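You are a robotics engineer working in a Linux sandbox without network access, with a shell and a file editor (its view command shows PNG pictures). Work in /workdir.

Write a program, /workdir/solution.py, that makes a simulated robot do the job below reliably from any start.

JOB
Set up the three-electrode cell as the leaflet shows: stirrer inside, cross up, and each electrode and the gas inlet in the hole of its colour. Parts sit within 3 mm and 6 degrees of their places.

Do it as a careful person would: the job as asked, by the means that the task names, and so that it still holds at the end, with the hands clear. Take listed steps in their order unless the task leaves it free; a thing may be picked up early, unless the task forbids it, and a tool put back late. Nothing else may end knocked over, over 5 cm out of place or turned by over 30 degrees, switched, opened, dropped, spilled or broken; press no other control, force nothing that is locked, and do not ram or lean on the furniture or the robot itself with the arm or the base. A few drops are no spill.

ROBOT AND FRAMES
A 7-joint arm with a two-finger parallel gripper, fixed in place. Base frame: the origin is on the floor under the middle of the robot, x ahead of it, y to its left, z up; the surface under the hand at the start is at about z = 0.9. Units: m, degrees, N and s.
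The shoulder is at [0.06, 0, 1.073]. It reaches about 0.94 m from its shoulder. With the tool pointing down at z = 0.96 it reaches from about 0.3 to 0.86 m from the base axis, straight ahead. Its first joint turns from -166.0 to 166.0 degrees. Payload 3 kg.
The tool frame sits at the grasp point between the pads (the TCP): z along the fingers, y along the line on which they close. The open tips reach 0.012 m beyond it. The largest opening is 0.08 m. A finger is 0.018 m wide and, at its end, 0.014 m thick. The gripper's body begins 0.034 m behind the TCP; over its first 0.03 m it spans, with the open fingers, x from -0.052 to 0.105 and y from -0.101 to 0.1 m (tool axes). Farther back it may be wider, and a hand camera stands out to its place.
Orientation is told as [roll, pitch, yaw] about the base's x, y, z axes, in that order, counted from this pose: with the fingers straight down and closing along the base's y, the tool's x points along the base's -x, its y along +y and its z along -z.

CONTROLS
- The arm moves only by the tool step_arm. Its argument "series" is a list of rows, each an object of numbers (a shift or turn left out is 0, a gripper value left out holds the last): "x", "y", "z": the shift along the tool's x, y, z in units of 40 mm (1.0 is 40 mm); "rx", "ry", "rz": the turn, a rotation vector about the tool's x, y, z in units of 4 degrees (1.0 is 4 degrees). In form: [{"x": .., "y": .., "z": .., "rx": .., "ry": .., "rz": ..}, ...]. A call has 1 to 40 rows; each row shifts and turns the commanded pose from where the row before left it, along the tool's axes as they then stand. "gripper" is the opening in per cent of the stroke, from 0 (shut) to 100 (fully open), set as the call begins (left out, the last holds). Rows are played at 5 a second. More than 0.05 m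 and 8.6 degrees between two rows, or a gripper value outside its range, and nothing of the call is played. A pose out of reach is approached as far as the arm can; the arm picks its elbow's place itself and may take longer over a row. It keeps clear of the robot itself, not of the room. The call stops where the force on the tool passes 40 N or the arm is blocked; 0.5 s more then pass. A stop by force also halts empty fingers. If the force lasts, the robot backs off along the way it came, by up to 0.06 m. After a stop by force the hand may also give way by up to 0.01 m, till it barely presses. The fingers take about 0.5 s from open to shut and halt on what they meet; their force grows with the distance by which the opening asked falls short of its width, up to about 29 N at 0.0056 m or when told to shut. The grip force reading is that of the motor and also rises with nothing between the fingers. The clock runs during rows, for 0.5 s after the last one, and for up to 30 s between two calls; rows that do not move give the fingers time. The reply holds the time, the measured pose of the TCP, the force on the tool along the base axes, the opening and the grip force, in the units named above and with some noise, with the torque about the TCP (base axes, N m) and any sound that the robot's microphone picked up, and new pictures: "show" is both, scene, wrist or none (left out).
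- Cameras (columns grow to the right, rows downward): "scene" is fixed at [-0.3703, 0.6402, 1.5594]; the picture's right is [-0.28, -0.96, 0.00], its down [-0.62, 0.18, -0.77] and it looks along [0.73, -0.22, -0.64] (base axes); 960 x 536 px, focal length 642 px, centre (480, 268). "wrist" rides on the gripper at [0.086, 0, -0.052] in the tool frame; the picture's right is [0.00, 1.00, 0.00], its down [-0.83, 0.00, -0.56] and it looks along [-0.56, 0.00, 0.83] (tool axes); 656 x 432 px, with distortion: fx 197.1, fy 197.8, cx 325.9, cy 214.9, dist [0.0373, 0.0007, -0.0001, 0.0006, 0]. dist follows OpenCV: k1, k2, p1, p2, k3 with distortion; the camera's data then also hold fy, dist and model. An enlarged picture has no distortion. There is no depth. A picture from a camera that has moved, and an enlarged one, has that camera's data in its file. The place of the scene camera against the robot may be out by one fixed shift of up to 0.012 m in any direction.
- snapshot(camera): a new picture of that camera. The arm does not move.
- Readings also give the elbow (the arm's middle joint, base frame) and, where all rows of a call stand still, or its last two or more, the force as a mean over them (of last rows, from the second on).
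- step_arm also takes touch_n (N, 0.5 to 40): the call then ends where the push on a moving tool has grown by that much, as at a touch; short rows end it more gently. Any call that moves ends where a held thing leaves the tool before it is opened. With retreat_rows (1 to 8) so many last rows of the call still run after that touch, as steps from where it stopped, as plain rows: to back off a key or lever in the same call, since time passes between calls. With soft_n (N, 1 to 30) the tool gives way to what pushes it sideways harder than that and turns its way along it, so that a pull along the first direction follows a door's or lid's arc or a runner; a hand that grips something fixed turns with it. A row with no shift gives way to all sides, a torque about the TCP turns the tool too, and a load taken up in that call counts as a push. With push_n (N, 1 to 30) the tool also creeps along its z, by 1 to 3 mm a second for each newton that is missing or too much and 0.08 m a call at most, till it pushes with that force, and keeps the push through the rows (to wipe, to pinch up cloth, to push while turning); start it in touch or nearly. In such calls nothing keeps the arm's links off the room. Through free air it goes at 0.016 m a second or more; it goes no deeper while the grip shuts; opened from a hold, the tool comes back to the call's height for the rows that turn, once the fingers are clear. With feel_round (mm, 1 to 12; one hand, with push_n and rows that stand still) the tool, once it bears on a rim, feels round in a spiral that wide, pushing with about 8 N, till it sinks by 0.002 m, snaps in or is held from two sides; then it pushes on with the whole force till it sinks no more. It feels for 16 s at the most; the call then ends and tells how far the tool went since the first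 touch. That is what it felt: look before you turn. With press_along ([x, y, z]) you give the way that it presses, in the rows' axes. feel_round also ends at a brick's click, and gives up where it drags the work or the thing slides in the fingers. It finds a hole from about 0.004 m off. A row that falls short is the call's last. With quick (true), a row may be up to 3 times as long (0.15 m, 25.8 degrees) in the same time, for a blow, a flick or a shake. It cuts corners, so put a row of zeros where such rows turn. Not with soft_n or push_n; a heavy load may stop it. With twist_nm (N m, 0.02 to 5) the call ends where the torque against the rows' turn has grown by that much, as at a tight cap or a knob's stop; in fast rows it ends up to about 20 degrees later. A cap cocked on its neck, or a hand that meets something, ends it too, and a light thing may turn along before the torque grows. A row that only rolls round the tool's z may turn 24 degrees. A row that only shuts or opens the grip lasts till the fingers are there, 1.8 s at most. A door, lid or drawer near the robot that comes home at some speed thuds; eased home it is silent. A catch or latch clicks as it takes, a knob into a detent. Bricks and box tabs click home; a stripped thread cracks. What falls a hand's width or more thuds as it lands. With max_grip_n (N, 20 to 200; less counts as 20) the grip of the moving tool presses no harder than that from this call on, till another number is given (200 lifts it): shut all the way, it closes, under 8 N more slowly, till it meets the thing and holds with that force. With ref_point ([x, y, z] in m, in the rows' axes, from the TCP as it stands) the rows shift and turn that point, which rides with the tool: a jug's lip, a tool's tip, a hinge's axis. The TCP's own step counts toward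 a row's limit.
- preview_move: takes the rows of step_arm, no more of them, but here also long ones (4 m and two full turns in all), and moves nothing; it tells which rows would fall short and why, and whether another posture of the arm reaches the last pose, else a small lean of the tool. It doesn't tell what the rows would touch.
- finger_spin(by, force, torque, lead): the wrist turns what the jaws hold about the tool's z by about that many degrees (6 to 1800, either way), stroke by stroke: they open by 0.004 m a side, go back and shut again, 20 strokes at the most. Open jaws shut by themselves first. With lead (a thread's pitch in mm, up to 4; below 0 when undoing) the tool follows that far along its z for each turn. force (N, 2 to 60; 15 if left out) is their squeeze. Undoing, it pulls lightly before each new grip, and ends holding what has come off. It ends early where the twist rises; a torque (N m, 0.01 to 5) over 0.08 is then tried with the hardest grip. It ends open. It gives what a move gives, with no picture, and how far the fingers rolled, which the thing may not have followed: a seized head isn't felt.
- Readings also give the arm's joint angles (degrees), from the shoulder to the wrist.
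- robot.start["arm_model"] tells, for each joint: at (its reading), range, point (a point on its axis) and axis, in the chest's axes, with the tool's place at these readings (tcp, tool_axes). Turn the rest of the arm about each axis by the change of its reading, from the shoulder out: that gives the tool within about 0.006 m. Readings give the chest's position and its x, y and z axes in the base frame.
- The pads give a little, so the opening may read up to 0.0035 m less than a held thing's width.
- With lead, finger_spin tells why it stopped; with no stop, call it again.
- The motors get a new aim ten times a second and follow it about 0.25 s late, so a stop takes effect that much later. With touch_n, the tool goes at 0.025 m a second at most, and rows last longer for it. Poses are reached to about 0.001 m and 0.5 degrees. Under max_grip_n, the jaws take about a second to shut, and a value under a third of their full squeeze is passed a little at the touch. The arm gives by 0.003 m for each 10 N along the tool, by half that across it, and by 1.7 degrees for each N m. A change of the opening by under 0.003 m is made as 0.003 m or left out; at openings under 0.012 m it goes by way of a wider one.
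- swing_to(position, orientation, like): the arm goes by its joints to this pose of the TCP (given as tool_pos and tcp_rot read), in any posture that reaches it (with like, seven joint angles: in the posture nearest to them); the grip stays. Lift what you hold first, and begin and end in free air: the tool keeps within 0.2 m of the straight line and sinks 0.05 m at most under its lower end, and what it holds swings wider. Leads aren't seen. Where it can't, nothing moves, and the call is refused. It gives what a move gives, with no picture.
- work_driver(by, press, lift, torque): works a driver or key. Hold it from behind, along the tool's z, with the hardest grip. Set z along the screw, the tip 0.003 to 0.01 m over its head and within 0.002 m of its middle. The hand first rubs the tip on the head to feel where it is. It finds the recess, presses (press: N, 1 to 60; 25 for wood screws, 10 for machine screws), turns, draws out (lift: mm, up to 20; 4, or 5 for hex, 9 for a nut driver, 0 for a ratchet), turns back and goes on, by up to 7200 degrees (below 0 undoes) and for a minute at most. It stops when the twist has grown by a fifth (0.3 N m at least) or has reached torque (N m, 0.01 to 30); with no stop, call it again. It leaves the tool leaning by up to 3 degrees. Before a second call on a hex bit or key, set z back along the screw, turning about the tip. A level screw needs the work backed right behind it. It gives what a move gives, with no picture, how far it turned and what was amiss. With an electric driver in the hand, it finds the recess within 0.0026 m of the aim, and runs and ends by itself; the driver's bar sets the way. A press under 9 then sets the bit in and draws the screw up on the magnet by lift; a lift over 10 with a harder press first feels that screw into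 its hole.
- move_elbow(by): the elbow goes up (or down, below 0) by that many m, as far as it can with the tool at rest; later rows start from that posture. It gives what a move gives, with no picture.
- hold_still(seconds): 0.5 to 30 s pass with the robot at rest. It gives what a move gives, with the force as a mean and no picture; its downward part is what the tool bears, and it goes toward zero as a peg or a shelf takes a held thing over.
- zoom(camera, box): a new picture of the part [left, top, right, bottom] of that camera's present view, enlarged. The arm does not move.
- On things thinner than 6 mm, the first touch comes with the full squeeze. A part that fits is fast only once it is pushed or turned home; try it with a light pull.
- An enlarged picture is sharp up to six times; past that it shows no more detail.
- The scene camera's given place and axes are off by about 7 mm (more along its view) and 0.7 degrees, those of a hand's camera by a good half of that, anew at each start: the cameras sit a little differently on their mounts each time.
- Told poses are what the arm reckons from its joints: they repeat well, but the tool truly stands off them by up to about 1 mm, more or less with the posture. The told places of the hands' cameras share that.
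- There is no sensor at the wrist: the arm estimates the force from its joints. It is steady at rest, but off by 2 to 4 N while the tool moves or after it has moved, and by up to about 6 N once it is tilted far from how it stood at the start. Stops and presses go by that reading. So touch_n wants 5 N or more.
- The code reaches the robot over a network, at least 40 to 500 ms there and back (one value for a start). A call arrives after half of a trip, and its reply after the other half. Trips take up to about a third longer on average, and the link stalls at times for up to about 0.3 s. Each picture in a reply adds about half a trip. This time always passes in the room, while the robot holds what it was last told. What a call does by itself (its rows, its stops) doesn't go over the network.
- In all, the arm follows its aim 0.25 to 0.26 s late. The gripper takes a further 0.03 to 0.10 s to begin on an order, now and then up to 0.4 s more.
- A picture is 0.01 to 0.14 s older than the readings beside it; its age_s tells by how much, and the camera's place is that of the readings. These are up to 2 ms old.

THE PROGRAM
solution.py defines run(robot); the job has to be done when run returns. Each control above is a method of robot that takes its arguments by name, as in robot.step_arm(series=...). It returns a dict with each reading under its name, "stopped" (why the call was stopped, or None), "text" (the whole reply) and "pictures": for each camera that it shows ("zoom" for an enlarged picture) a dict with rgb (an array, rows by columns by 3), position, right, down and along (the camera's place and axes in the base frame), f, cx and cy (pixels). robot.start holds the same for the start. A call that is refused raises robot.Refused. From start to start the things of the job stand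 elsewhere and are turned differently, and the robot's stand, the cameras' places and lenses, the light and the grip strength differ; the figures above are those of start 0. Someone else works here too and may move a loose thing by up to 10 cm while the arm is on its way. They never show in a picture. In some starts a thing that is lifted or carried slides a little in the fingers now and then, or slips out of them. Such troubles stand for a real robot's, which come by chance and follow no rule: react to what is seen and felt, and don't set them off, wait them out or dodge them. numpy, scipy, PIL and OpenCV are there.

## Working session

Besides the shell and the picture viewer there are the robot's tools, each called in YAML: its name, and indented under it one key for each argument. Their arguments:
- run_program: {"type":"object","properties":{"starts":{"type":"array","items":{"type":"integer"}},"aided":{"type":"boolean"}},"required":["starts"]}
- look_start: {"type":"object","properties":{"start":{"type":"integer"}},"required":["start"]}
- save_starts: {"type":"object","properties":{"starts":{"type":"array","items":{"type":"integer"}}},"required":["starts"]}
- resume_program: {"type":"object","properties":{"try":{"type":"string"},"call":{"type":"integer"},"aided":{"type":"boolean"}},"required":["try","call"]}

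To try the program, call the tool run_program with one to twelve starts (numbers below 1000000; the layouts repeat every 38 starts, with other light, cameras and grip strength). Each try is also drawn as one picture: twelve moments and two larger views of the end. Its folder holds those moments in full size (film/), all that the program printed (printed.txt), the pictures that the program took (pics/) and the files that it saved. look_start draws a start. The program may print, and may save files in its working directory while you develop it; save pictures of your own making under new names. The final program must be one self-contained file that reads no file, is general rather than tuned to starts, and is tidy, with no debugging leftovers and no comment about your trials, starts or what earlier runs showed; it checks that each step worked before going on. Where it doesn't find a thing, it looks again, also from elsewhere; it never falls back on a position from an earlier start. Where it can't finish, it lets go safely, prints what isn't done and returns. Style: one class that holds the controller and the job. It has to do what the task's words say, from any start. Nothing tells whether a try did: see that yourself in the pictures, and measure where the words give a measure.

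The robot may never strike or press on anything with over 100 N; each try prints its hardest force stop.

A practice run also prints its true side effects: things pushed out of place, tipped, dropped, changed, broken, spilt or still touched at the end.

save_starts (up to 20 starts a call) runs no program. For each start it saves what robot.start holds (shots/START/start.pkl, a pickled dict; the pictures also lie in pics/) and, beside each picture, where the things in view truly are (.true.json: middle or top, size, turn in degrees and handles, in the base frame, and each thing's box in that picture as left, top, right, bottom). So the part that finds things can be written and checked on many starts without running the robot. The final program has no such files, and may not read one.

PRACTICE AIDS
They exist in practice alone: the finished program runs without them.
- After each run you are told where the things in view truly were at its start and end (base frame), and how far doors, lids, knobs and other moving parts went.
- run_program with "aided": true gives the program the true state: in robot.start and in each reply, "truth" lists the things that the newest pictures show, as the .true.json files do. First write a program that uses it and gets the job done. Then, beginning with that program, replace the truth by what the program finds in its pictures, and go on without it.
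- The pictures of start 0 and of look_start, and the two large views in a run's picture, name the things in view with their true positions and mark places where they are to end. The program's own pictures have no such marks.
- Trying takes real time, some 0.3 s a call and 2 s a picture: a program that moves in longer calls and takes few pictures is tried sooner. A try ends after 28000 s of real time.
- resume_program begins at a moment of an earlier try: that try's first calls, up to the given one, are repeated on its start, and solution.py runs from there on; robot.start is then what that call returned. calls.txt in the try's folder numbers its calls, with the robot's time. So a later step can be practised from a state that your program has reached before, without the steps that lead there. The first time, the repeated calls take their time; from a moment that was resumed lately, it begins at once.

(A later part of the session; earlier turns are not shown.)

```bash
cd /workdir; ls; ls dev; cat dev/mk.sh; wc -l dev/*.py; cat /tmp/mc3.txt | tail -20; ps aux | grep mc2 | head
```

```text
dev
pics
runs
shots
solution.py
start0
a_head.py
b_init.py
base.py
bundle.py
c_see.py
core.py
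d_move.py
e1.py
e2.py
e3.py
e4.py
e5.py
e6.py
e7.py
e_job.py
ed.py
h1.py
lg.sh
m1.py
m2.py
m3.py
m4.py
m5.py
meas.py
mk.sh
mont.py
off.py
old
ov.py
p1.pkl
p2.pkl
p5.pkl
plan.py
seg.sh
x1.py
x2.py
x3.py
x4.py
x6.py
x7.py
z_debug.py
zm.sh
#!/bin/bash
cd /workdir/dev; cat a_head.py b_init.py d_move.py c_see.py e_job.py > core.py
if [ "$1" = final ]; then cp core.py ../solution.py; else cat core.py z_debug.py $1 > ../solution.py; fi
python3 -m pyflakes core.py 2>/dev/null; python3 -c "import ast;ast.parse(open('/workdir/solution.py').read())"; wc -l core.py
   158 dev/a_head.py
    29 dev/b_init.py
    60 dev/base.py
    67 dev/bundle.py
   384 dev/c_see.py
  1367 dev/core.py
   184 dev/d_move.py
    37 dev/e1.py
    29 dev/e2.py
    21 dev/e3.py
    23 dev/e4.py
    17 dev/e5.py
     9 dev/e6.py
    17 dev/e7.py
   612 dev/e_job.py
     9 dev/ed.py
    21 dev/h1.py
    26 dev/m1.py
    41 dev/m2.py
    18 dev/m3.py
    14 dev/m4.py
    34 dev/m5.py
    59 dev/meas.py
    16 dev/mont.py
    27 dev/off.py
     8 dev/ov.py
    11 dev/plan.py
    26 dev/x1.py
    10 dev/x2.py
    28 dev/x3.py
    32 dev/x4.py
    22 dev/x6.py
    14 dev/x7.py
    98 dev/z_debug.py
  3528 total
24 2 lid r627 stand r519 
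24 2 stirrer r845 stand r519 stirrer:relay
25 2 glass r537 stand r726 
25 2 stirrer r697 stand r726 
25 2 lid r760 stand r726 
26 2 glass r413 stand r588 
26 2 stirrer r667 stand r588 
27 2 glass r512 stand r667 
26 2 lid r487 stand r588 
27 2 stirrer r564 stand r667 
28 2 glass r549 stand r561 
27 2 lid r721 stand r667 
28 2 stirrer r570 stand r561 
29 2 glass r704 stand r641 
28 2 lid r657 stand r561 
29 2 stirrer r577 stand r641 
30 2 glass r731 stand r712 
29 2 lid r778 stand r641 
30 2 lid r632 stand r712 
30 2 stirrer r823 stand r712 stirrer:relay
agent     8963  0.0  0.0   4320  2644 ?        S    08:42   0:00 grep mc2
```

```bash
cd /workdir; cat dev/a_head.py dev/b_init.py
```

```text
"""Sets up the three-electrode cell as the leaflet shows.

Lengths are in mm and angles in degrees; a pose is a 4 x 4 matrix. Every thing is found and measured
with the wrist camera, by fitting the outlines of its known shape to the edges in the pictures.
"""
import itertools

import cv2
import numpy as np
from numpy.linalg import inv, norm
from scipy.ndimage import gaussian_filter1d, uniform_filter1d
from scipy.optimize import minimize
from scipy.spatial.transform import Rotation

BENCH_Z = 900.0
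WRIST_REACH = 714.0
SHOULDER = np.array([60.0, 0.0, 1073.0])
FINGERS_DOWN = np.diag([-1.0, 1.0, -1.0, 1.0])

# Frames: the stand's lies under the middle of its ring with y towards the rod, the lid's under its
# plug with y towards the tab, an electrode's under its cap, the leaflet's in its printed face.
PLATE_TOP, RING_FLOOR, GLASS_FLOOR, LID_SEAT, LID_TOP, HOLDER_TOP = 28.0, 30.0, 4.0, 83.0, 19.0, 60.0
HOLES = {"yellow": (12, 12), "blue": (-12, 12), "red": (12, -12), "green": (-12, -12)}
STEPS = {"glass": "stand", "stirrer": "glass", "lid": "glass", **dict.fromkeys(HOLES, "lid")}
TITLES = {"stand": "stand", "glass": "glass", "stirrer": "stirrer", "lid": "lid", "yellow": "gas inlet",
          "blue": "reference electrode", "red": "counter electrode", "green": "working electrode"}

# Solids as (half width, half depth, corner radius, y of the middle, lowest z, highest z).
ELECTRODE = ((0, 0, 6, 0, 0, 24), (0, 0, 2.5, 0, 24, 34), (0, 0, 3, 0, -46, 0))
SOLIDS = {
    "stand": ((62, 65, 0, 7, 0, 28), (0, 0, 35.2, 0, 28, 44), (0, 0, 4, 50, 28, 114)),
    "glass": ((0, 0, 29, 0, 0, 60),),
    "stirrer": ((0, 0, 11, 0, 0, 13),),
    "lid": ((0, 0, 29.5, 0, 0, 19), (8.5, 15, 0, 44, 7, 19)),
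    "holder": ((88, 34, 0, 0, 0, 10), (84, 17, 0, 0, 0, 60)),
    "leaflet": ((214, 156, 0, 152, -200, 5),),
    **{colour: ELECTRODE for colour in HOLES},
}

# Brightness of the leaflet's face in squares of 20 mm, from its top row down.
LEAFLET_LEAN = 62.0
LEAFLET_PRINT = (
    "878887777878899999999", "899987899778998789988", "999988999889987889888",
    "999899977998778998799", "985689966886666897699", "955538766675665786668",
    "843368655775776665568", "998798987886666788788", "788887888889999877778",
    "998898988989769844546", "998899966988557833535", "997788866885443634535",
    "966568655573334734535", "865578655688757833335", "887788877778888777777",
)

# For each kind of outline, the mix of red, green and blue that is higher on its left side.
MIXES = {
    "light": (1 / 3, 1 / 3, 1 / 3), "dark": (-1 / 3, -1 / 3, -1 / 3),
    "either": (1 / 3, 1 / 3, 1 / 3), "line": (1 / 3, 1 / 3, 1 / 3),
    "red": (1, -0.5, -0.5), "green": (-0.7, 1, -0.3), "blue": (-0.7, -0.3, 1), "yellow": (0.6, 0.4, -1),
}
HUES = {"red": 0, "yellow": 46, "green": 135, "blue": 220}

# The share of a thing's outlines that has to lie on edges for it to count as seen.
LEAST_SHARE = {"stand": 0.5, "glass": 0.42, "stirrer": 0.6, "lid": 0.5, **dict.fromkeys(HOLES, 0.5)}

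# Where a thing may be, as (height over the bench, lying): first as it is laid out, then after a fall.
LEVELS = {
    "stand": ((0, False),),
    "glass": ((0, False), (RING_FLOOR, False), (0, True), (PLATE_TOP, True)),
    "stirrer": ((0, False), (RING_FLOOR + GLASS_FLOOR, False), (PLATE_TOP, False)),
    "lid": ((0, False), (LID_SEAT, False), (PLATE_TOP, False)),
    **dict.fromkeys(HOLES, ((HOLDER_TOP, False), (LID_SEAT + LID_TOP, False), (0, True), (PLATE_TOP, True),
                            (HOLDER_TOP, True))),
}

# For each part: height of the finger tips in its frame, its width between the pads, the opening
# before the grip, the opening that lets it go, and how far above its place it first meets anything.
GRIPS = {
    "glass": (38.0, 57.4, 80, 72, 15),
    "stirrer": (9.3, 15.4, 30, 19.4, 32),
    "lid": (8.5, 58.4, 80, 70, 25),
    **{colour: (4.0, 11.2, 30, 20, 46) for colour in HOLES},
}
# How far the fingers may slant from a part's axis when they take it, and when they put it in its place.
SLANTS = {"glass": (52, 54), "stirrer": (45, 8), "lid": (45, 33), **dict.fromkeys(HOLES, (52, 57))}
HOVERS = {"glass": 95.0, "stirrer": 65.0, "lid": 48.0}
STIRRER_FALL = 29.5
HOVER = 70.0
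TOUCH_N = 7.0
TRIES = 9


def frame(place=(0, 0, 0), yaw=0.0, turn=(0, 0, 0)):
    """The pose at a place, turned by yaw about z and then by the rotation vector turn."""
    pose = np.eye(4)
    spin = Rotation.from_rotvec([turn, (0, 0, yaw)], degrees=True).as_matrix()
    pose[:3, :3], pose[:3, 3] = spin[0] @ spin[1], place
    return pose


def apply(pose, points):
    return np.asarray(points, float) @ pose[:3, :3].T + pose[:3, 3]


def shifted(pose, shift):
    return frame(shift) @ pose


def turn_of(pose):
    return Rotation.from_matrix(pose[:3, :3]).as_rotvec(degrees=True)


def bearing(vector):
    return float(np.degrees(np.arctan2(vector[1], vector[0])))


def heading(angle):
    return np.array([np.cos(np.radians(angle)), np.sin(np.radians(angle)), 0.0])


def lean_of(pose):
    return float(np.degrees(np.arccos(np.clip(pose[2, 2], -1, 1))))


def middle_of(name, pose):
    return apply(pose, (0, 0, SOLIDS[name][0][5] / 2))


def is_lying(pose):
    return lean_of(pose) > 45


def half_height(name, pose):
    _, _, radius, _, _, high = SOLIDS[name][0]
    return radius if is_lying(pose) else high / 2


def laid(name, place, yaw):
    """The pose of a part that lies on its side with its middle over a place."""
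    _, _, radius, _, _, high = SOLIDS[name][0]
    return frame(np.add(place, (0, 0, radius)), yaw) @ frame(turn=(0, 90, 0)) @ frame((0, 0, -high / 2))


def shape_of(name, pose):
    return "lying " + name if name in ("glass", *HOLES) and is_lying(pose) else name


def arc(radius, z, first=0.0, last=360.0, middle=(0, 0), count=48):
    angles = np.radians(first + (last - first) * (np.arange(count) + 0.5) / count)
    return np.c_[radius * np.cos(angles), radius * np.sin(angles), 0 * angles] + (*middle, z)


def line(start, end, count=16):
    return np.linspace(np.array(start, float), np.array(end, float), count)


def skin(x, y, z, pitch):
    """Points all over the surface of the box with these ranges."""
    ticks = [np.linspace(low, high, int(np.ceil((high - low) / pitch)) + 1) for low, high in (x, y, z)]
    points = np.stack(np.meshgrid(*ticks), axis=-1).reshape(-1, 3)
    return points[((points == points.min(0)) | (points == points.max(0))).any(1)]


class CellBuilder:
    """The controller of the arm and the job of setting up the cell."""

    def __init__(self, robot):
        self.robot = robot
        self.tool, self.gap = np.eye(4), 80.0
        self.read(robot.start)
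        self.lens = robot.start["pictures"]["wrist"]
        camera = np.eye(4)
        axes = np.column_stack([self.lens[axis] for axis in ("right", "down", "along")])
        camera[:3, :3] = Rotation.from_matrix(axes).as_matrix()
        camera[:3, 3] = 1000 * np.array(self.lens["position"])
        self.mount = inv(self.tool) @ camera
        self.finger = np.concatenate([skin((-9, 9), (0, 14), (-6, 12), 4.5),
                                      skin((-10, 10), (3, 20), (-15, -8), 7),
                                      skin((-10.5, 10.5), (3, 27), (-34, -20), 7)])
        self.body = np.concatenate([skin((-22, 22), (-101, 101), (-50, -34), 9),
                                    skin((-32, 32), (-103, 103), (-100, -58), 22),
                                    skin((-52, -28), (-20, 20), (-83, -46), 12),
                                    skin((75, 111), (-14, 14), (-82, -46), 10),
                                    *(arc(radius, z, count=20) for radius, z in
                                      ((90, -115), (90, -150), (50, -200), (50, -250), (50, -295)))])
        self.white = None
        self.bench = BENCH_Z
        self.calibrated = False
        self.poses, self.slots, self.feet, self.overview, self.phantoms, self.done = {}, {}, [], [], [], []
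        self.held, self.held_width, self.in_hand, self.sight_error = None, 0.0, np.eye(4), np.eye(4)
        self.picked_from, self.handled = np.eye(4), set()
```

```bash
cd /workdir; cat dev/d_move.py dev/c_see.py
```

```text
    # ------------------------------------------------------------------ room and reach

    def hand_points(self, gap):
        """Points all over the fingers and the body of the hand, in the tool's frame."""
        finger = self.finger + (0, gap / 2, 0)
        return np.concatenate([finger, finger * (1, -1, 1), self.body])

    @staticmethod
    def thing_points(name):
        """Points all over a thing, in its own frame."""
        points = []
        for wide, deep, radius, middle, low, high in SOLIDS[name]:
            points.append(skin((-wide, wide), (middle - deep, middle + deep), (low, high), 6) if wide else
                          np.concatenate([arc(radius, z, count=int(6 + radius)) for z in
                                          np.linspace(low, high, 2 + int((high - low) / 10))]))
        return np.concatenate(points)

    def distances(self, points, skip=()):
        """How far each point is from the known things."""
        least = np.full(len(points), np.inf)
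        for name, pose in self.poses.items():
            if name not in skip:
                x, y, z = apply(inv(pose), points).T
                for wide, deep, radius, middle, low, high in SOLIDS[name]:
                    side = np.hypot(np.maximum(abs(x) - wide, 0), np.maximum(abs(y - middle) - deep, 0)) - radius
                    level = np.maximum(low - z, z - high)
                    least = np.minimum(least, np.hypot(np.maximum(side, 0), np.maximum(level, 0)))
        return least

    @staticmethod
    def wrist(tool):
        """Where the arm's wrist joint stands for a pose of the tool."""
        flange = tool[:3, 3] - 207 * tool[:3, 2]
        outward = heading(bearing(flange - SHOULDER))
        outward -= tool[:3, 2] * (outward @ tool[:3, 2])
        return flange - 88 * outward / norm(outward)

    def room(self, tool, gap, near=(), load=None):
        """The least distance of the hand, the wrist and any load (points) from the known things.

        The fingers are free to come close to the things that are named as near.
        """
        fingers, body = np.split(apply(tool, self.hand_points(gap)), [2 * len(self.finger)])
        fingers = fingers if load is None else np.concatenate([fingers, apply(tool, load)])
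        wrist = self.wrist(tool)
        forearm = wrist + np.outer((0, 0.15, 0.3), SHOULDER + (0, 0, 250) - wrist)
        distances = self.distances(np.concatenate([body, forearm]))
        return min(distances[:-3].min(), distances[-3:].min() - 75, self.distances(fingers, near).min(),
                   body[:, 2].min() - self.bench - 5, wrist[2] - self.bench - 68)

    @staticmethod
    def posture(tool):
        """The tool's yaw, as the wrist counts it, and its tilt (a rotation vector) in the yawed axes."""
        axis = np.cross((0, 0, -1), tool[:3, 2])
        tilt = axis * np.degrees(np.arccos(np.clip(-tool[2, 2], -1, 1))) / max(norm(axis), 1e-9)
        azimuth = bearing(tool[:3, 3] - SHOULDER)
        yaw = bearing(-(frame(turn=-tilt) @ tool)[:3, 0])
        return azimuth + (yaw - azimuth + 134) % 360 - 134, apply(frame(yaw=-yaw), tilt)

    def roll(self, tool):
        """The yaw of the hand against the arm: at 0 the camera is on the robot's side."""
        return self.posture(tool)[0] - bearing(tool[:3, 3] - SHOULDER)

    def in_reach(self, tool):
        return (330 < norm(self.wrist(tool) - SHOULDER) < WRIST_REACH and norm(tool[:2, 3] - SHOULDER[:2]) > 280
                and -86 < self.roll(tool) < 187)

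    def between(self, start, end, pace, turn=7.0):
        """Poses from after start up to end, no more than pace and turn apart."""
        (yaw_a, tilt_a), (yaw_b, tilt_b) = self.posture(start), self.posture(end)
        way = end[:3, 3] - start[:3, 3]
        count = int(max(norm(way) / pace, (abs(yaw_b - yaw_a) + norm(tilt_b - tilt_a)) / turn)) + 1
        return [frame(start[:3, 3] + way * share, yaw_a + (yaw_b - yaw_a) * share)
                @ frame(turn=tilt_a + (tilt_b - tilt_a) * share) @ FINGERS_DOWN
                for share in np.arange(1, count + 1) / count]

    def route(self, goal):
        """Corners of the lowest way to a goal that keeps well clear of things.

        A load is carried low for as long as it can be, with room below it to slide in the fingers.
        """
        load, low_end = None, self.tool
        if self.held:
            points = apply(self.in_hand, self.thing_points(self.held))
            load = np.concatenate([points, points - 12 * self.tool[2, :3]])
            level = self.between(self.tool, shifted(goal, (0, 0, min(self.tool[2, 3] - goal[2, 3], 0))), 30)
            for tool in level:
                if (not self.in_reach(tool) or self.room(tool, self.gap, load=load) <= 25
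                        or norm((tool - goal)[:2, 3]) <= 80):
                    break
                low_end = tool

        def raised(tool, z, back):
            inward = -heading(bearing(tool[:3, 3] - SHOULDER))
            tool = shifted(tool, inward * back + (0, 0, max(z - tool[2, 3], 0)))
            for _ in range(25):
                if norm(self.wrist(tool) - SHOULDER) > WRIST_REACH:
                    tool = shifted(tool, inward * 10)
            return tool

        ends = [(tool[:2, 3], self.room(tool, self.gap, load=load) - 1.5) for tool in (self.tool, goal)]
        best, best_slack = None, -12.0
        for z, back in itertools.product((0, 1010, 1050, 1090, 1130, 1180, 1250), (0, 70)):
            corners = [low_end, raised(low_end, z, back), raised(goal, z, back), goal]
            slack = np.inf
            for start, end in zip([self.tool, *corners], corners):
                for tool in self.between(start, end, 12, 6):
                    if slack > best_slack:
                        room = self.room(tool, self.gap, load=load)
                        wanted = min(20, *(least + norm(tool[:2, 3] - place) / 4 for place, least in ends))
                        slack = min(slack, room - wanted if room > min(wanted, 1.0) else -np.inf)
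            if slack >= 0:
                return corners
            if slack > best_slack:
                best, best_slack = corners, slack
        if best is None:
            raise RuntimeError("no clear way for the arm")
        return best

    # ------------------------------------------------------------------ moving

    def read(self, reply):
        """Takes the tool's pose and the opening from a reply."""
        self.tool = np.eye(4)
        self.tool[:3, :3] = Rotation.from_euler("xyz", reply["tcp_rot"], degrees=True).as_matrix()
        self.tool[:3, 3] = 1000 * np.array(reply["tool_pos"])
        self.tool = self.tool @ FINGERS_DOWN
        self.gap = 1000 * reply["grip_width"]
        return reply

    def rows(self, path):
        """The rows that take the tool along a path of poses."""
        rows = []
        for start, end in zip([self.tool, *path], path):
            step = inv(start) @ end
            values = (*(step[:3, 3] / 40), *(turn_of(step) / 4))
            rows.append(dict(zip(("x", "y", "z", "rx", "ry", "rz"), map(float, values))))
        return rows

    def play(self, rows, **options):
        """Plays rows; returns whether the arm was stopped. Raises if a held thing has left the hand."""
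        for first in range(0, len(rows), 40):
            reply = self.read(self.robot.step_arm(series=rows[first:first + 40], **options))
            if self.held and (self.gap < self.held_width - 3 or reply["finger_force"] < 2):
                name, self.held = self.held, None
                raise RuntimeError(f"the {TITLES[name]} slipped out of the fingers")
            if reply["stopped"]:
                return True
        return False

    def glide(self, corners, pace, **options):
        """Moves in straight lines through the corners; returns whether the arm was stopped."""
        path = []
        for start, end in zip([self.tool, *corners], corners):
            if norm(end - start) > 1e-6:
                path += self.between(start, end, pace) + [end]
        return self.play(self.rows(path or corners), **options)

    def travel(self, goal):
        """Goes to a goal by a clear way."""
        stopped = self.glide(self.route(goal), 30 if self.held else 42)
        if stopped or norm(self.tool[:3, 3] - goal[:3, 3]) > 8:
            raise RuntimeError("the arm did not get where it was sent")

    def feel(self, goal, stages, paces, lead=(0, 0, 0)):
        """Shifts the tool towards a goal, up to a touch; returns whether it touched.

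        It stops at each of the stages (shifts from the goal) to work off its error, which it
        counts at the leading point of the tool frame.
        """
        for stage, pace in zip(stages, paces):
            way = apply(goal, lead) + stage - apply(self.tool, lead)
            if self.glide([shifted(self.tool, way)], pace, touch_n=TOUCH_N):
                return True
        return False

    def set_gap(self, gap):
        self.play([{"z": 0.0}] * 4, gripper=float(gap / 0.8))

    def withdraw(self, by):
        """Goes straight up, or back along the fingers where that is out of reach."""
        up = shifted(self.tool, (0, 0, by))
        self.glide([up if self.in_reach(up) else self.tool @ frame((0, 0, -by))], 12)

    # ------------------------------------------------------------------ pictures

    def picture(self, low=(0, 0), high=(1, 1)):
        """An undistorted view of a part of the wrist camera's field, given in shares of it."""
        size = np.array(self.lens["rgb"].shape[1::-1], float)
        box = [float(value) for value in (*(size * low), *(size * high))]
        return self.develop(self.robot.zoom(camera="wrist", box=box)["pictures"]["zoom"])

    def picture_of(self, pose, half, low, high):
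        """An enlarged view that takes in a cylinder round the z axis of a pose."""
        points = np.concatenate([arc(half, z, count=12) for z in (low, high)])
        rays = apply(inv(self.tool @ self.mount) @ pose, points)
        rays = rays[:, :2] / np.maximum(rays[:, 2:], 1.0)
        rays *= 1 + self.lens["dist"][0] * np.minimum((rays ** 2).sum(1, keepdims=True), 4)
        pixels = rays * self.lens["f"] + (self.lens["cx"], self.lens["cy"])
        shares = np.clip(pixels / self.lens["rgb"].shape[1::-1], 0, 1)
        span = np.clip(1.08 * np.ptp(shares, axis=0).max(), 0.2, 1)
        corner = np.clip((shares.min(0) + shares.max(0) - span) / 2, 0, 1 - span)
        return self.picture(corner, corner + span)

    def develop(self, shot):
        """Turns a picture into a view, in whose colours the bench is about (1, 1, 1)."""
        rgb = cv2.GaussianBlur(np.asarray(shot["rgb"], np.float32), (0, 0), 0.8)
        if self.white is None:
            grey = rgb.mean(2)
            self.white = np.median(rgb[grey >= np.percentile(grey, 60)], axis=0)
        rgb /= self.white
        rgb /= np.percentile(rgb.mean(2), 88)
        lens = np.array([[shot["f"], 0, shot["cx"] - 0.5], [0, shot["f"], shot["cy"] - 0.5], [0, 0, 1]])
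        free = np.ones(rgb.shape[:2], np.float32)
        hand = apply(inv(self.mount), self.hand_points(self.gap))
        for point in hand[(hand[:, 2] > 25) & (norm(hand[:, :2], axis=1) < 3 * hand[:, 2])]:
            middle = (lens @ point / point[2])[:2].astype(int)
            cv2.circle(free, tuple(middle.tolist()), int(4.5 * shot["f"] / point[2]), 0, -1)
        return {"rgb": rgb, "free": free, "lens": lens, "tool": self.tool.copy()}

    def eye(self, view):
        return (view["tool"] @ self.mount)[:3, 3]

    def project(self, view, points, mount=None):
        camera = view["tool"] @ (self.mount if mount is None else mount)
        rays = (points - camera[:3, 3]) @ camera[:3, :3] @ view["lens"].T
        return rays[..., :2] / np.maximum(rays[..., 2:], 1.0)

    def top_view(self, view, z, middle, half, step=1.0):
        """The level z as seen from above (x to the right, y downward), and where it is in view."""
        size = (int(2 * half / step) + 1,) * 2
        camera = view["tool"] @ self.mount
        corner = np.array([middle[0] - half, middle[1] - half, z]) - camera[:3, 3]
        warp = view["lens"] @ camera[:3, :3].T @ np.c_[(step, 0, 0), (0, step, 0), corner]
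        shrink = step * view["lens"][0, 0] / norm(corner + (half, half, 0))
        source = cv2.GaussianBlur(view["rgb"], (0, 0), max(shrink / 2.5, 0.1))
        flags = cv2.WARP_INVERSE_MAP | cv2.INTER_LINEAR
        return (cv2.warpPerspective(source, warp, size, flags=flags, borderMode=cv2.BORDER_REPLICATE),
                cv2.warpPerspective(view["free"], warp, size, flags=flags) > 0.99)

    # ------------------------------------------------------------------ fitting shapes to edges

    @staticmethod
    def outlines(name, eye):
        """The outlines of a thing, in its own frame, as (kind, points[, which of them show])."""
        near = bearing(eye)

        def sides(kind, radius, low, high):
            swing = np.degrees(np.arccos(min(radius / max(norm(eye[:2]), 1e-6), 1.0)))
            right, left = radius * heading(near + swing), radius * heading(near - swing)
            return [(kind, line(right + (0, 0, low), right + (0, 0, high))),
                    (kind, line(left + (0, 0, high), left + (0, 0, low)))]

        def through(points, radius, z):
            crossing = points + (eye - points) * (z - points[:, 2:]) / (eye[2] - points[:, 2:])
            return norm(crossing[:, :2], axis=1) < radius

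        if name == "stand":
            floor, lip = arc(29.3, RING_FLOOR), arc(29.2, 41.7)
            found = [("light", floor, through(floor, 28.4, 41.7)),
                     ("light", lip, through(lip, 28.5, RING_FLOOR))]
            corners = np.array([(61.5, -57.5, 28), (61.5, 71.4, 28), (-61.5, 71.4, 28), (-61.5, -57.5, 28)])
            return found + [("dark", line(start, end, 28)[3:-3])
                            for start, end in zip(corners, np.roll(corners, -1, axis=0))
                            if np.cross(end - start, eye - start)[2] > 0]
        if name == "glass":
            return [("line", arc(29.1, 22.6)), ("line", arc(29.1, 40.8)),
                    ("either", arc(28.9, 59, near + 90, near + 270, count=24)),
                    ("either", arc(26.4, 59, near - 70, near + 70, count=20)),
                    ("either", arc(28.9, 1.6, near - 70, near + 70, count=20)), *sides("either", 28.7, 4, 56)]
        if name == "lying glass":
            arcs = (("line", 29.1, 22.6, 0), ("line", 29.1, 40.8, 0),
                    ("either", 28.9, 1.4, 180 * (eye[2] < 0)), ("either", 28.9, 59.5, 180 * (eye[2] > 60)))
            return [*((kind, arc(radius, z, near + far - 70, near + far + 70, count=28))
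                      for kind, radius, z, far in arcs), *sides("either", 28.9, 4, 56)]
        if name == "seated glass":
            return [("light", arc(29, 60, near + 75, near + 285))]
        if name == "stirrer":
            rib = (line((3.5, -1.5, 13), (9, -1.5, 13), 6), line((9, 1.5, 13), (3.5, 1.5, 13), 6))
< truncated lines 280-329 >
...s that lies on edges of a view."""
        marks, width = self.edges(view, name, pose, mount, 5 * within)
        hits = (np.abs(marks[:, 7]) < max(0.8, width / 5)) & (marks[:, 8] > 0)
        return hits.sum() / max(len(hits), 40)

    def fit(self, name, pose, views, spread, reach=4.0, pivot=None, mount_spread=(0,) * 6):
        """Moves a pose, by about spread along and round a pivot's axes, till the outlines lie on the edges.

        Returns the pose, the share of the outlines that found an edge in the poorest view, and the
        camera's mount, which moves too if it is given a spread.
        """
        pivot = frame(middle_of(name.split()[-1], pose)) if pivot is None else pivot
        local = inv(pivot) @ pose
        spread = np.array([*spread, *mount_spread], float)
        basis = np.diag(spread)[:, spread > 0]

        def moved(state):
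            change = basis @ state
            return (pivot @ frame(change[:3], turn=change[3:6]) @ local,
                    self.mount @ frame(change[6:9], turn=change[9:]))

        def misses(state, marks):
            now, mount = moved(state)
            return np.concatenate([((self.project(view, apply(now, m[:, :3]), mount) - m[:, 5:7])
                                    * m[:, 3:5]).sum(1) for view, m in zip(views, marks)])

        state, unit = np.zeros(basis.shape[1]), np.eye(basis.shape[1])
        for span in np.geomspace(reach, 0.6, 5):
            marks, widths = zip(*(self.edges(view, name, *moved(state), span) for view in views))
            sharp = np.concatenate([m[:, 8] for m in marks])
            scale = np.concatenate([np.full(len(m), width / 5) for m, width in zip(marks, widths)])
            miss = misses(state, marks)
            slopes = np.stack([(misses(state + 0.01 * d, marks) - miss) / 0.01 for d in unit], axis=1)
            step = np.zeros(len(state))
            for softness in (4, 2, 1, 1):
                weight = sharp / (1 + ((miss + slopes @ step) / scale / softness) ** 2) / (2 * scale) ** 2
                step = -np.linalg.solve(slopes.T @ (slopes * weight[:, None]) + unit,
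                                        slopes.T @ (weight * miss) + state)
            state += step
        pose, mount = moved(state)
        return pose, min(self.share(view, name, pose, mount) for view in views), mount

    # ------------------------------------------------------------------ searching pictures

    @staticmethod
    def peaks(score, middle, half, floor, apart):
        """Place and index of the best maxima of a map that is laid out like a top view."""
        score, step = np.array(score, np.float32), 2 * half / (len(score) - 1)
        for _ in range(24):
            _, highest, _, (column, row) = cv2.minMaxLoc(score)
            if highest < floor:
                return
            yield np.array([column, row]) * step + middle[:2] - half, (row, column)
            cv2.circle(score, (column, row), int(apart / step), -1.0, -1)

    def blobs(self, view, z, middle, half, colour):
        """Middle and long direction of each patch of a colour that is about the size of a cap or a ring."""
        rgb, seen = self.top_view(view, z, middle, half)
        hue, saturation, value = cv2.split(cv2.cvtColor(rgb, cv2.COLOR_RGB2HSV))
        mask = (np.abs((hue - HUES[colour] + 180) % 360 - 180) < (35 if colour == "green" else 18))
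        vivid = (saturation > (0.48 if colour == "blue" else 0.36)) & (saturation * value > 0.09)
        mask &= seen & (vivid | (saturation * value > 0.17))
        _, labels, stats, middles = cv2.connectedComponentsWithStats(np.uint8(mask))
        for label in 1 + np.flatnonzero((stats[1:, 4] > 50) & (stats[1:, 4] < 900)):
            offsets = (np.argwhere(labels == label)[:, ::-1] - middles[label]) @ (1, 1j)
            yield middles[label] + middle[:2] - half, np.angle((offsets ** 2).sum(), deg=True) / 2

    def edge_match(self, view, z, middle, half, kernels):
        """How well the edges in the level z match each kernel, which holds their doubled directions."""
        border = len(kernels[0]) // 2
        rgb, seen = self.top_view(view, z, middle, half + border)
        grey = cv2.GaussianBlur(rgb.mean(2), (0, 0), 0.6)
        gx, gy = (cv2.Sobel(grey, -1, *order, scale=1 / 8) for order in ((1, 0), (0, 1)))
        power, cosine, sine = (cv2.GaussianBlur(part, (0, 0), 1.0)
                               for part in (gx * gx + gy * gy, gx * gx - gy * gy, 2 * gx * gy))
        cosine, sine = (part * seen / (power + 0.005 ** 2) for part in (cosine, sine))
        return np.array([(cv2.filter2D(cosine, -1, kernel.real) + cv2.filter2D(sine, -1, kernel.imag))
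                         / np.abs(kernel).sum() for kernel in kernels])[:, border:-border, border:-border]

    def guess_stand(self, view, z, middle, half):
        """The stand shows as a dark square."""
        rgb, seen = self.top_view(view, z + PLATE_TOP, middle, half + 100, 2.0)
        dark = np.float32((rgb.mean(2) < 0.47) & seen)
        radius = np.hypot(*np.mgrid[-100:101:2, -100:101:2])
        plate, around = (radius > 37) & (radius < 55), (radius > 90) & (radius < 100)
        score = cv2.filter2D(dark, -1, plate / plate.sum() - 0.5 * around / around.sum())[50:-50, 50:-50]
        for place, (row, column) in self.peaks(cv2.GaussianBlur(score, (0, 0), 2), middle, half, 0.55, 50):
            rim = arc(73, 0)[:, :2]
            corners = dark[tuple(np.int32(rim[:, ::-1] / 2 + (row + 50, column + 50)).T)]
            yaw = np.angle((corners * (rim @ (1, 1j)) ** 4).sum(), deg=True) / 4 + 45
            for quarter in range(0, 360, 90):
                if "stand" not in self.poses or heading(yaw + quarter) @ self.poses["stand"][:3, 0] > 0.7:
                    yield frame((*place, z), yaw + quarter)

    def guess_glass(self, view, z, middle, half):
        """The glass shows as a stack of circles."""
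        x, y = np.mgrid[-33:34, -33:34][::-1]
        score = 0.0
        for height, radius in ((0, 29), (22, 29), (40, 29), (60, 29), (60, 26.4)):
            ring = np.exp(-(np.hypot(x, y) - radius) ** 2 / 2 + 2j * np.arctan2(y, x))
            score = score + self.edge_match(view, z + height, middle, half, [ring])[0] / 5
        for place, _ in self.peaks(score, middle, half, 0.22, 20):
            yield frame((*place, z))

    def guess_lying_glass(self, view, z, middle, half):
        """A lying glass looks different from place to place, so its outlines are matched tile by tile."""
        eye, yaws, count = self.eye(view), range(0, 180, 10), int(half / 50) + 1
        ticks, found = half * ((2 * np.arange(count) + 1) / count - 1), []
        for tile in middle[:2] + list(itertools.product(ticks, ticks)):
            if norm(tile - eye[:2]) < 1.5 * (eye[2] - z) and self.top_view(view, z + 29, tile, 50, 10)[1].any():
                kernels = np.zeros((len(yaws), 161, 161), complex)
                for kernel, yaw in zip(kernels, yaws):
                    pose = laid("glass", (*tile, z), yaw)
                    for _, points in self.outlines("lying glass", apply(inv(pose), eye)):
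                        rays = apply(pose, points) - eye
                        flat = (eye + rays * (z + 29 - eye[2]) / rays[:, 2:])[:, :2] - tile
                        cells = np.int32(np.clip(flat[:, ::-1] + 80.5, 0, 160))
                        kernel[tuple(cells.T)] = -np.exp(2j * np.angle(np.gradient(flat @ (1, 1j))))
                scores = self.edge_match(view, z + 29, tile, 50, kernels)
                for place, (row, column) in self.peaks(scores.max(0), tile, 50, 0.3, 6):
                    found.append((scores[:, row, column].max(), *place, yaws[scores[:, row, column].argmax()]))
        for (_, x, y, yaw), flip in itertools.product(sorted(found)[-40:], (0, 180)):
            yield laid("glass", (x, y, z), yaw + flip)

    def guess_stirrer(self, view, z, middle, half):
        """The stirrer shows as a light cross."""
        rgb, seen = self.top_view(view, z + 13, middle, half + 12, 0.75)
        grey, yaws, scores = rgb.mean(2), range(0, 90, 15), []
        x, y = 0.75 * np.mgrid[-16:17, -16:17][::-1]
        disc = np.float32(np.hypot(x, y) < 9.5)
        disc /= disc.sum()
        variance = cv2.filter2D(grey * grey, -1, disc) - cv2.filter2D(grey, -1, disc) ** 2
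        for yaw in yaws:
            turned = (x + 1j * y) * np.exp(-1j * np.radians(yaw))
            cross = np.clip(2.5 - np.minimum(abs(turned.real), abs(turned.imag)), 0, 1.5)
            cross -= (cross * disc).sum()
            scores.append(cv2.filter2D(grey, -1, cross * disc / np.sqrt((cross ** 2 * disc).sum())))
        score = (np.max(scores, axis=0) * seen / np.sqrt(np.abs(variance) + 0.02 ** 2))[16:-16, 16:-16]
        for place, (row, column) in self.peaks(np.float32(score), middle, half, 0.45, 5):
            yield frame((*place, z), yaws[np.argmax([s[row + 16, column + 16] for s in scores])])

    def guess_lid(self, view, z, middle, half):
        """The lid shows as coloured rings at the right distances from each other."""
        rings = [(complex(*HOLES[colour]), complex(*place)) for colour in HOLES
                 for place, _ in self.blobs(view, z + LID_TOP, middle, half + 28, colour)]
        found = []
        for (hole_a, ring_a), (hole_b, ring_b) in itertools.combinations(rings, 2):
            turn = (ring_a - ring_b) / (hole_a - hole_b) if hole_a != hole_b else 0
            origin = ring_a - turn * hole_a
            support = sum(abs(origin + turn * hole - ring) < 5 for hole, ring in rings)
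            if 0.8 < abs(turn) < 1.25 and support >= 2 and all(abs(origin - old) > 10 for old in found):
                found.append(origin)
                yield frame((origin.real, origin.imag, z), np.angle(turn, deg=True))

    def guesses(self, name, view, z, lying, middle, half):
        """Rough poses of a thing that stands or lies at the level z, within half of a middle."""
        if name not in HOLES:
            return list(getattr(self, f"guess_{'lying_' * lying}{name}")(view, z, middle, half))
        blobs = self.blobs(view, z + (6 if lying else 12), middle, half + 20, name)
        if lying:
            return [laid(name, (*place, z), yaw + turn) for place, yaw in blobs
                    for turn in (0, -8, 8, -16, 16, 180, 172, 188, 164, 196)]
        return [frame((*place, z)) for place, _ in blobs]

    def plausible(self, name, pose, view):
        """False for the leaflet's drawings, for hidden or empty places and for what would hang in the air."""
        place, eye = middle_of(name, pose), self.eye(view)
        if "leaflet" in self.poses:
            far, near = apply(inv(self.poses["leaflet"]), [place, eye])
            crossing = near + (far - near) * near[2] / (near[2] - far[2])
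            if far[2] < 6 and abs(crossing[0]) < 210 and crossing[1] < 305:
                return False
        foot = place - (0, 0, half_height(name, pose))
        if foot[2] < self.bench + 15:
            if name != "stand" and self.distances(line(foot, eye, 80), set(self.poses) - {"stand"}).min() == 0:
                return False
        elif name in self.handled and self.distances(foot[None], (name,))[0] > 6:
            return False
        if is_lying(pose) and self.distances(place[None], (name,))[0] == 0:
            return False
        return (norm(place[:2] - SHOULDER[:2]) < 1020
                and all(other != name or norm(place - empty) > 15 for other, empty in self.phantoms))

    def best_fit(self, name, candidates):
        """Of pairs of a view and a rough pose, the pose that fits its view best, or None."""
        best, best_share = None, LEAST_SHARE[name]
        for view, guess in candidates:
            if self.plausible(name, guess, view):
                turns = name in ("stand", "stirrer") or is_lying(guess)
                spread = (6, 6, 4, 4, 4, 10) if name == "lid" else (6, 6, 0, 0, 0, 10 * turns)
                pose, share, _ = self.fit(shape_of(name, guess), guess, [view], spread, 9 if name == "stand" else 3)
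                if share > best_share:
                    best, best_share = pose, share
        return best

    def spot(self, name, views, levels, middle, half):
        """The pose of a thing, on one of the levels, in whichever of the views shows it best; or None."""
        candidates = [(view, guess) for view in views for height, lying in levels
                      for guess in self.guesses(name, view, self.bench + height, lying, middle, half)]
        return self.best_fit(name, candidates)

    def follow(self, name, views, half):
        """The pose of a known thing if the views show it within half of where it was, else None."""
        old = self.poses[name]
        middle = middle_of(name, old)
        z = middle[2] - half_height(name, old)
        near = [(view, guess) for view in views * (name != "stand")
                for guess in self.guesses(name, view, z, is_lying(old), middle, half)]
        return self.best_fit(name, [(view, old) for view in views] + near)

    def find_leaflet(self, view, middle):
        """Takes the leaflet's pose from where its print matches the view best; returns whether it matches."""
        shades = np.array([[float(digit) for digit in row] for row in LEAFLET_PRINT]).ravel()
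        x, y = np.meshgrid(np.arange(-200, 201, 20), np.arange(290, 0, -20))
        face = apply(frame(turn=(LEAFLET_LEAN, 0, 0)), np.c_[x.ravel(), y.ravel(), 0 * x.ravel()]) + (-2, 2.5, 0)
        grey = cv2.GaussianBlur(view["rgb"].mean(2), (0, 0), 3)
        layers = np.dstack([grey, view["free"]])

        def match(places, yaw):
            feet = np.c_[places, np.full(len(places), self.bench)]
            pixels = np.float32(self.project(view, apply(frame(yaw=yaw), face) + feet[:, None]))
            seen, weight = cv2.split(cv2.remap(layers, pixels[..., 0], pixels[..., 1], cv2.INTER_LINEAR))
            total = weight.sum(1, keepdims=True) + 1e-6
            a, b = (part - (part * weight).sum(1, keepdims=True) / total for part in (seen, shades))
            alike = (a * b * weight).sum(1) / np.sqrt((a * a * weight).sum(1) * (b * b * weight).sum(1) + 1e-6)
            return alike * np.minimum(total[:, 0] / 180, 1)

        places = middle[:2] + np.mgrid[-330:331:15, -330:331:15].reshape(2, -1).T
        yaws = bearing(middle - SHOULDER) - 90 + np.arange(-70, 71, 5)
        scores = np.array([match(places, yaw) for yaw in yaws])
        row, column = np.unravel_index(scores.argmax(), scores.shape)
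        first = np.array([*places[column], yaws[row]])
        result = minimize(lambda v: -match(v[None, :2], v[2])[0], first, method="Nelder-Mead",
                          options={"initial_simplex": first + np.r_[np.zeros((1, 3)), np.diag((8, 8, 3))],
                                   "xatol": 0.3})
        if -result.fun <= 0.65:
            return False
        self.poses["leaflet"] = frame((*result.x[:2], self.bench), result.x[2]) @ frame(turn=(LEAFLET_LEAN, 0, 0))
        return True
```

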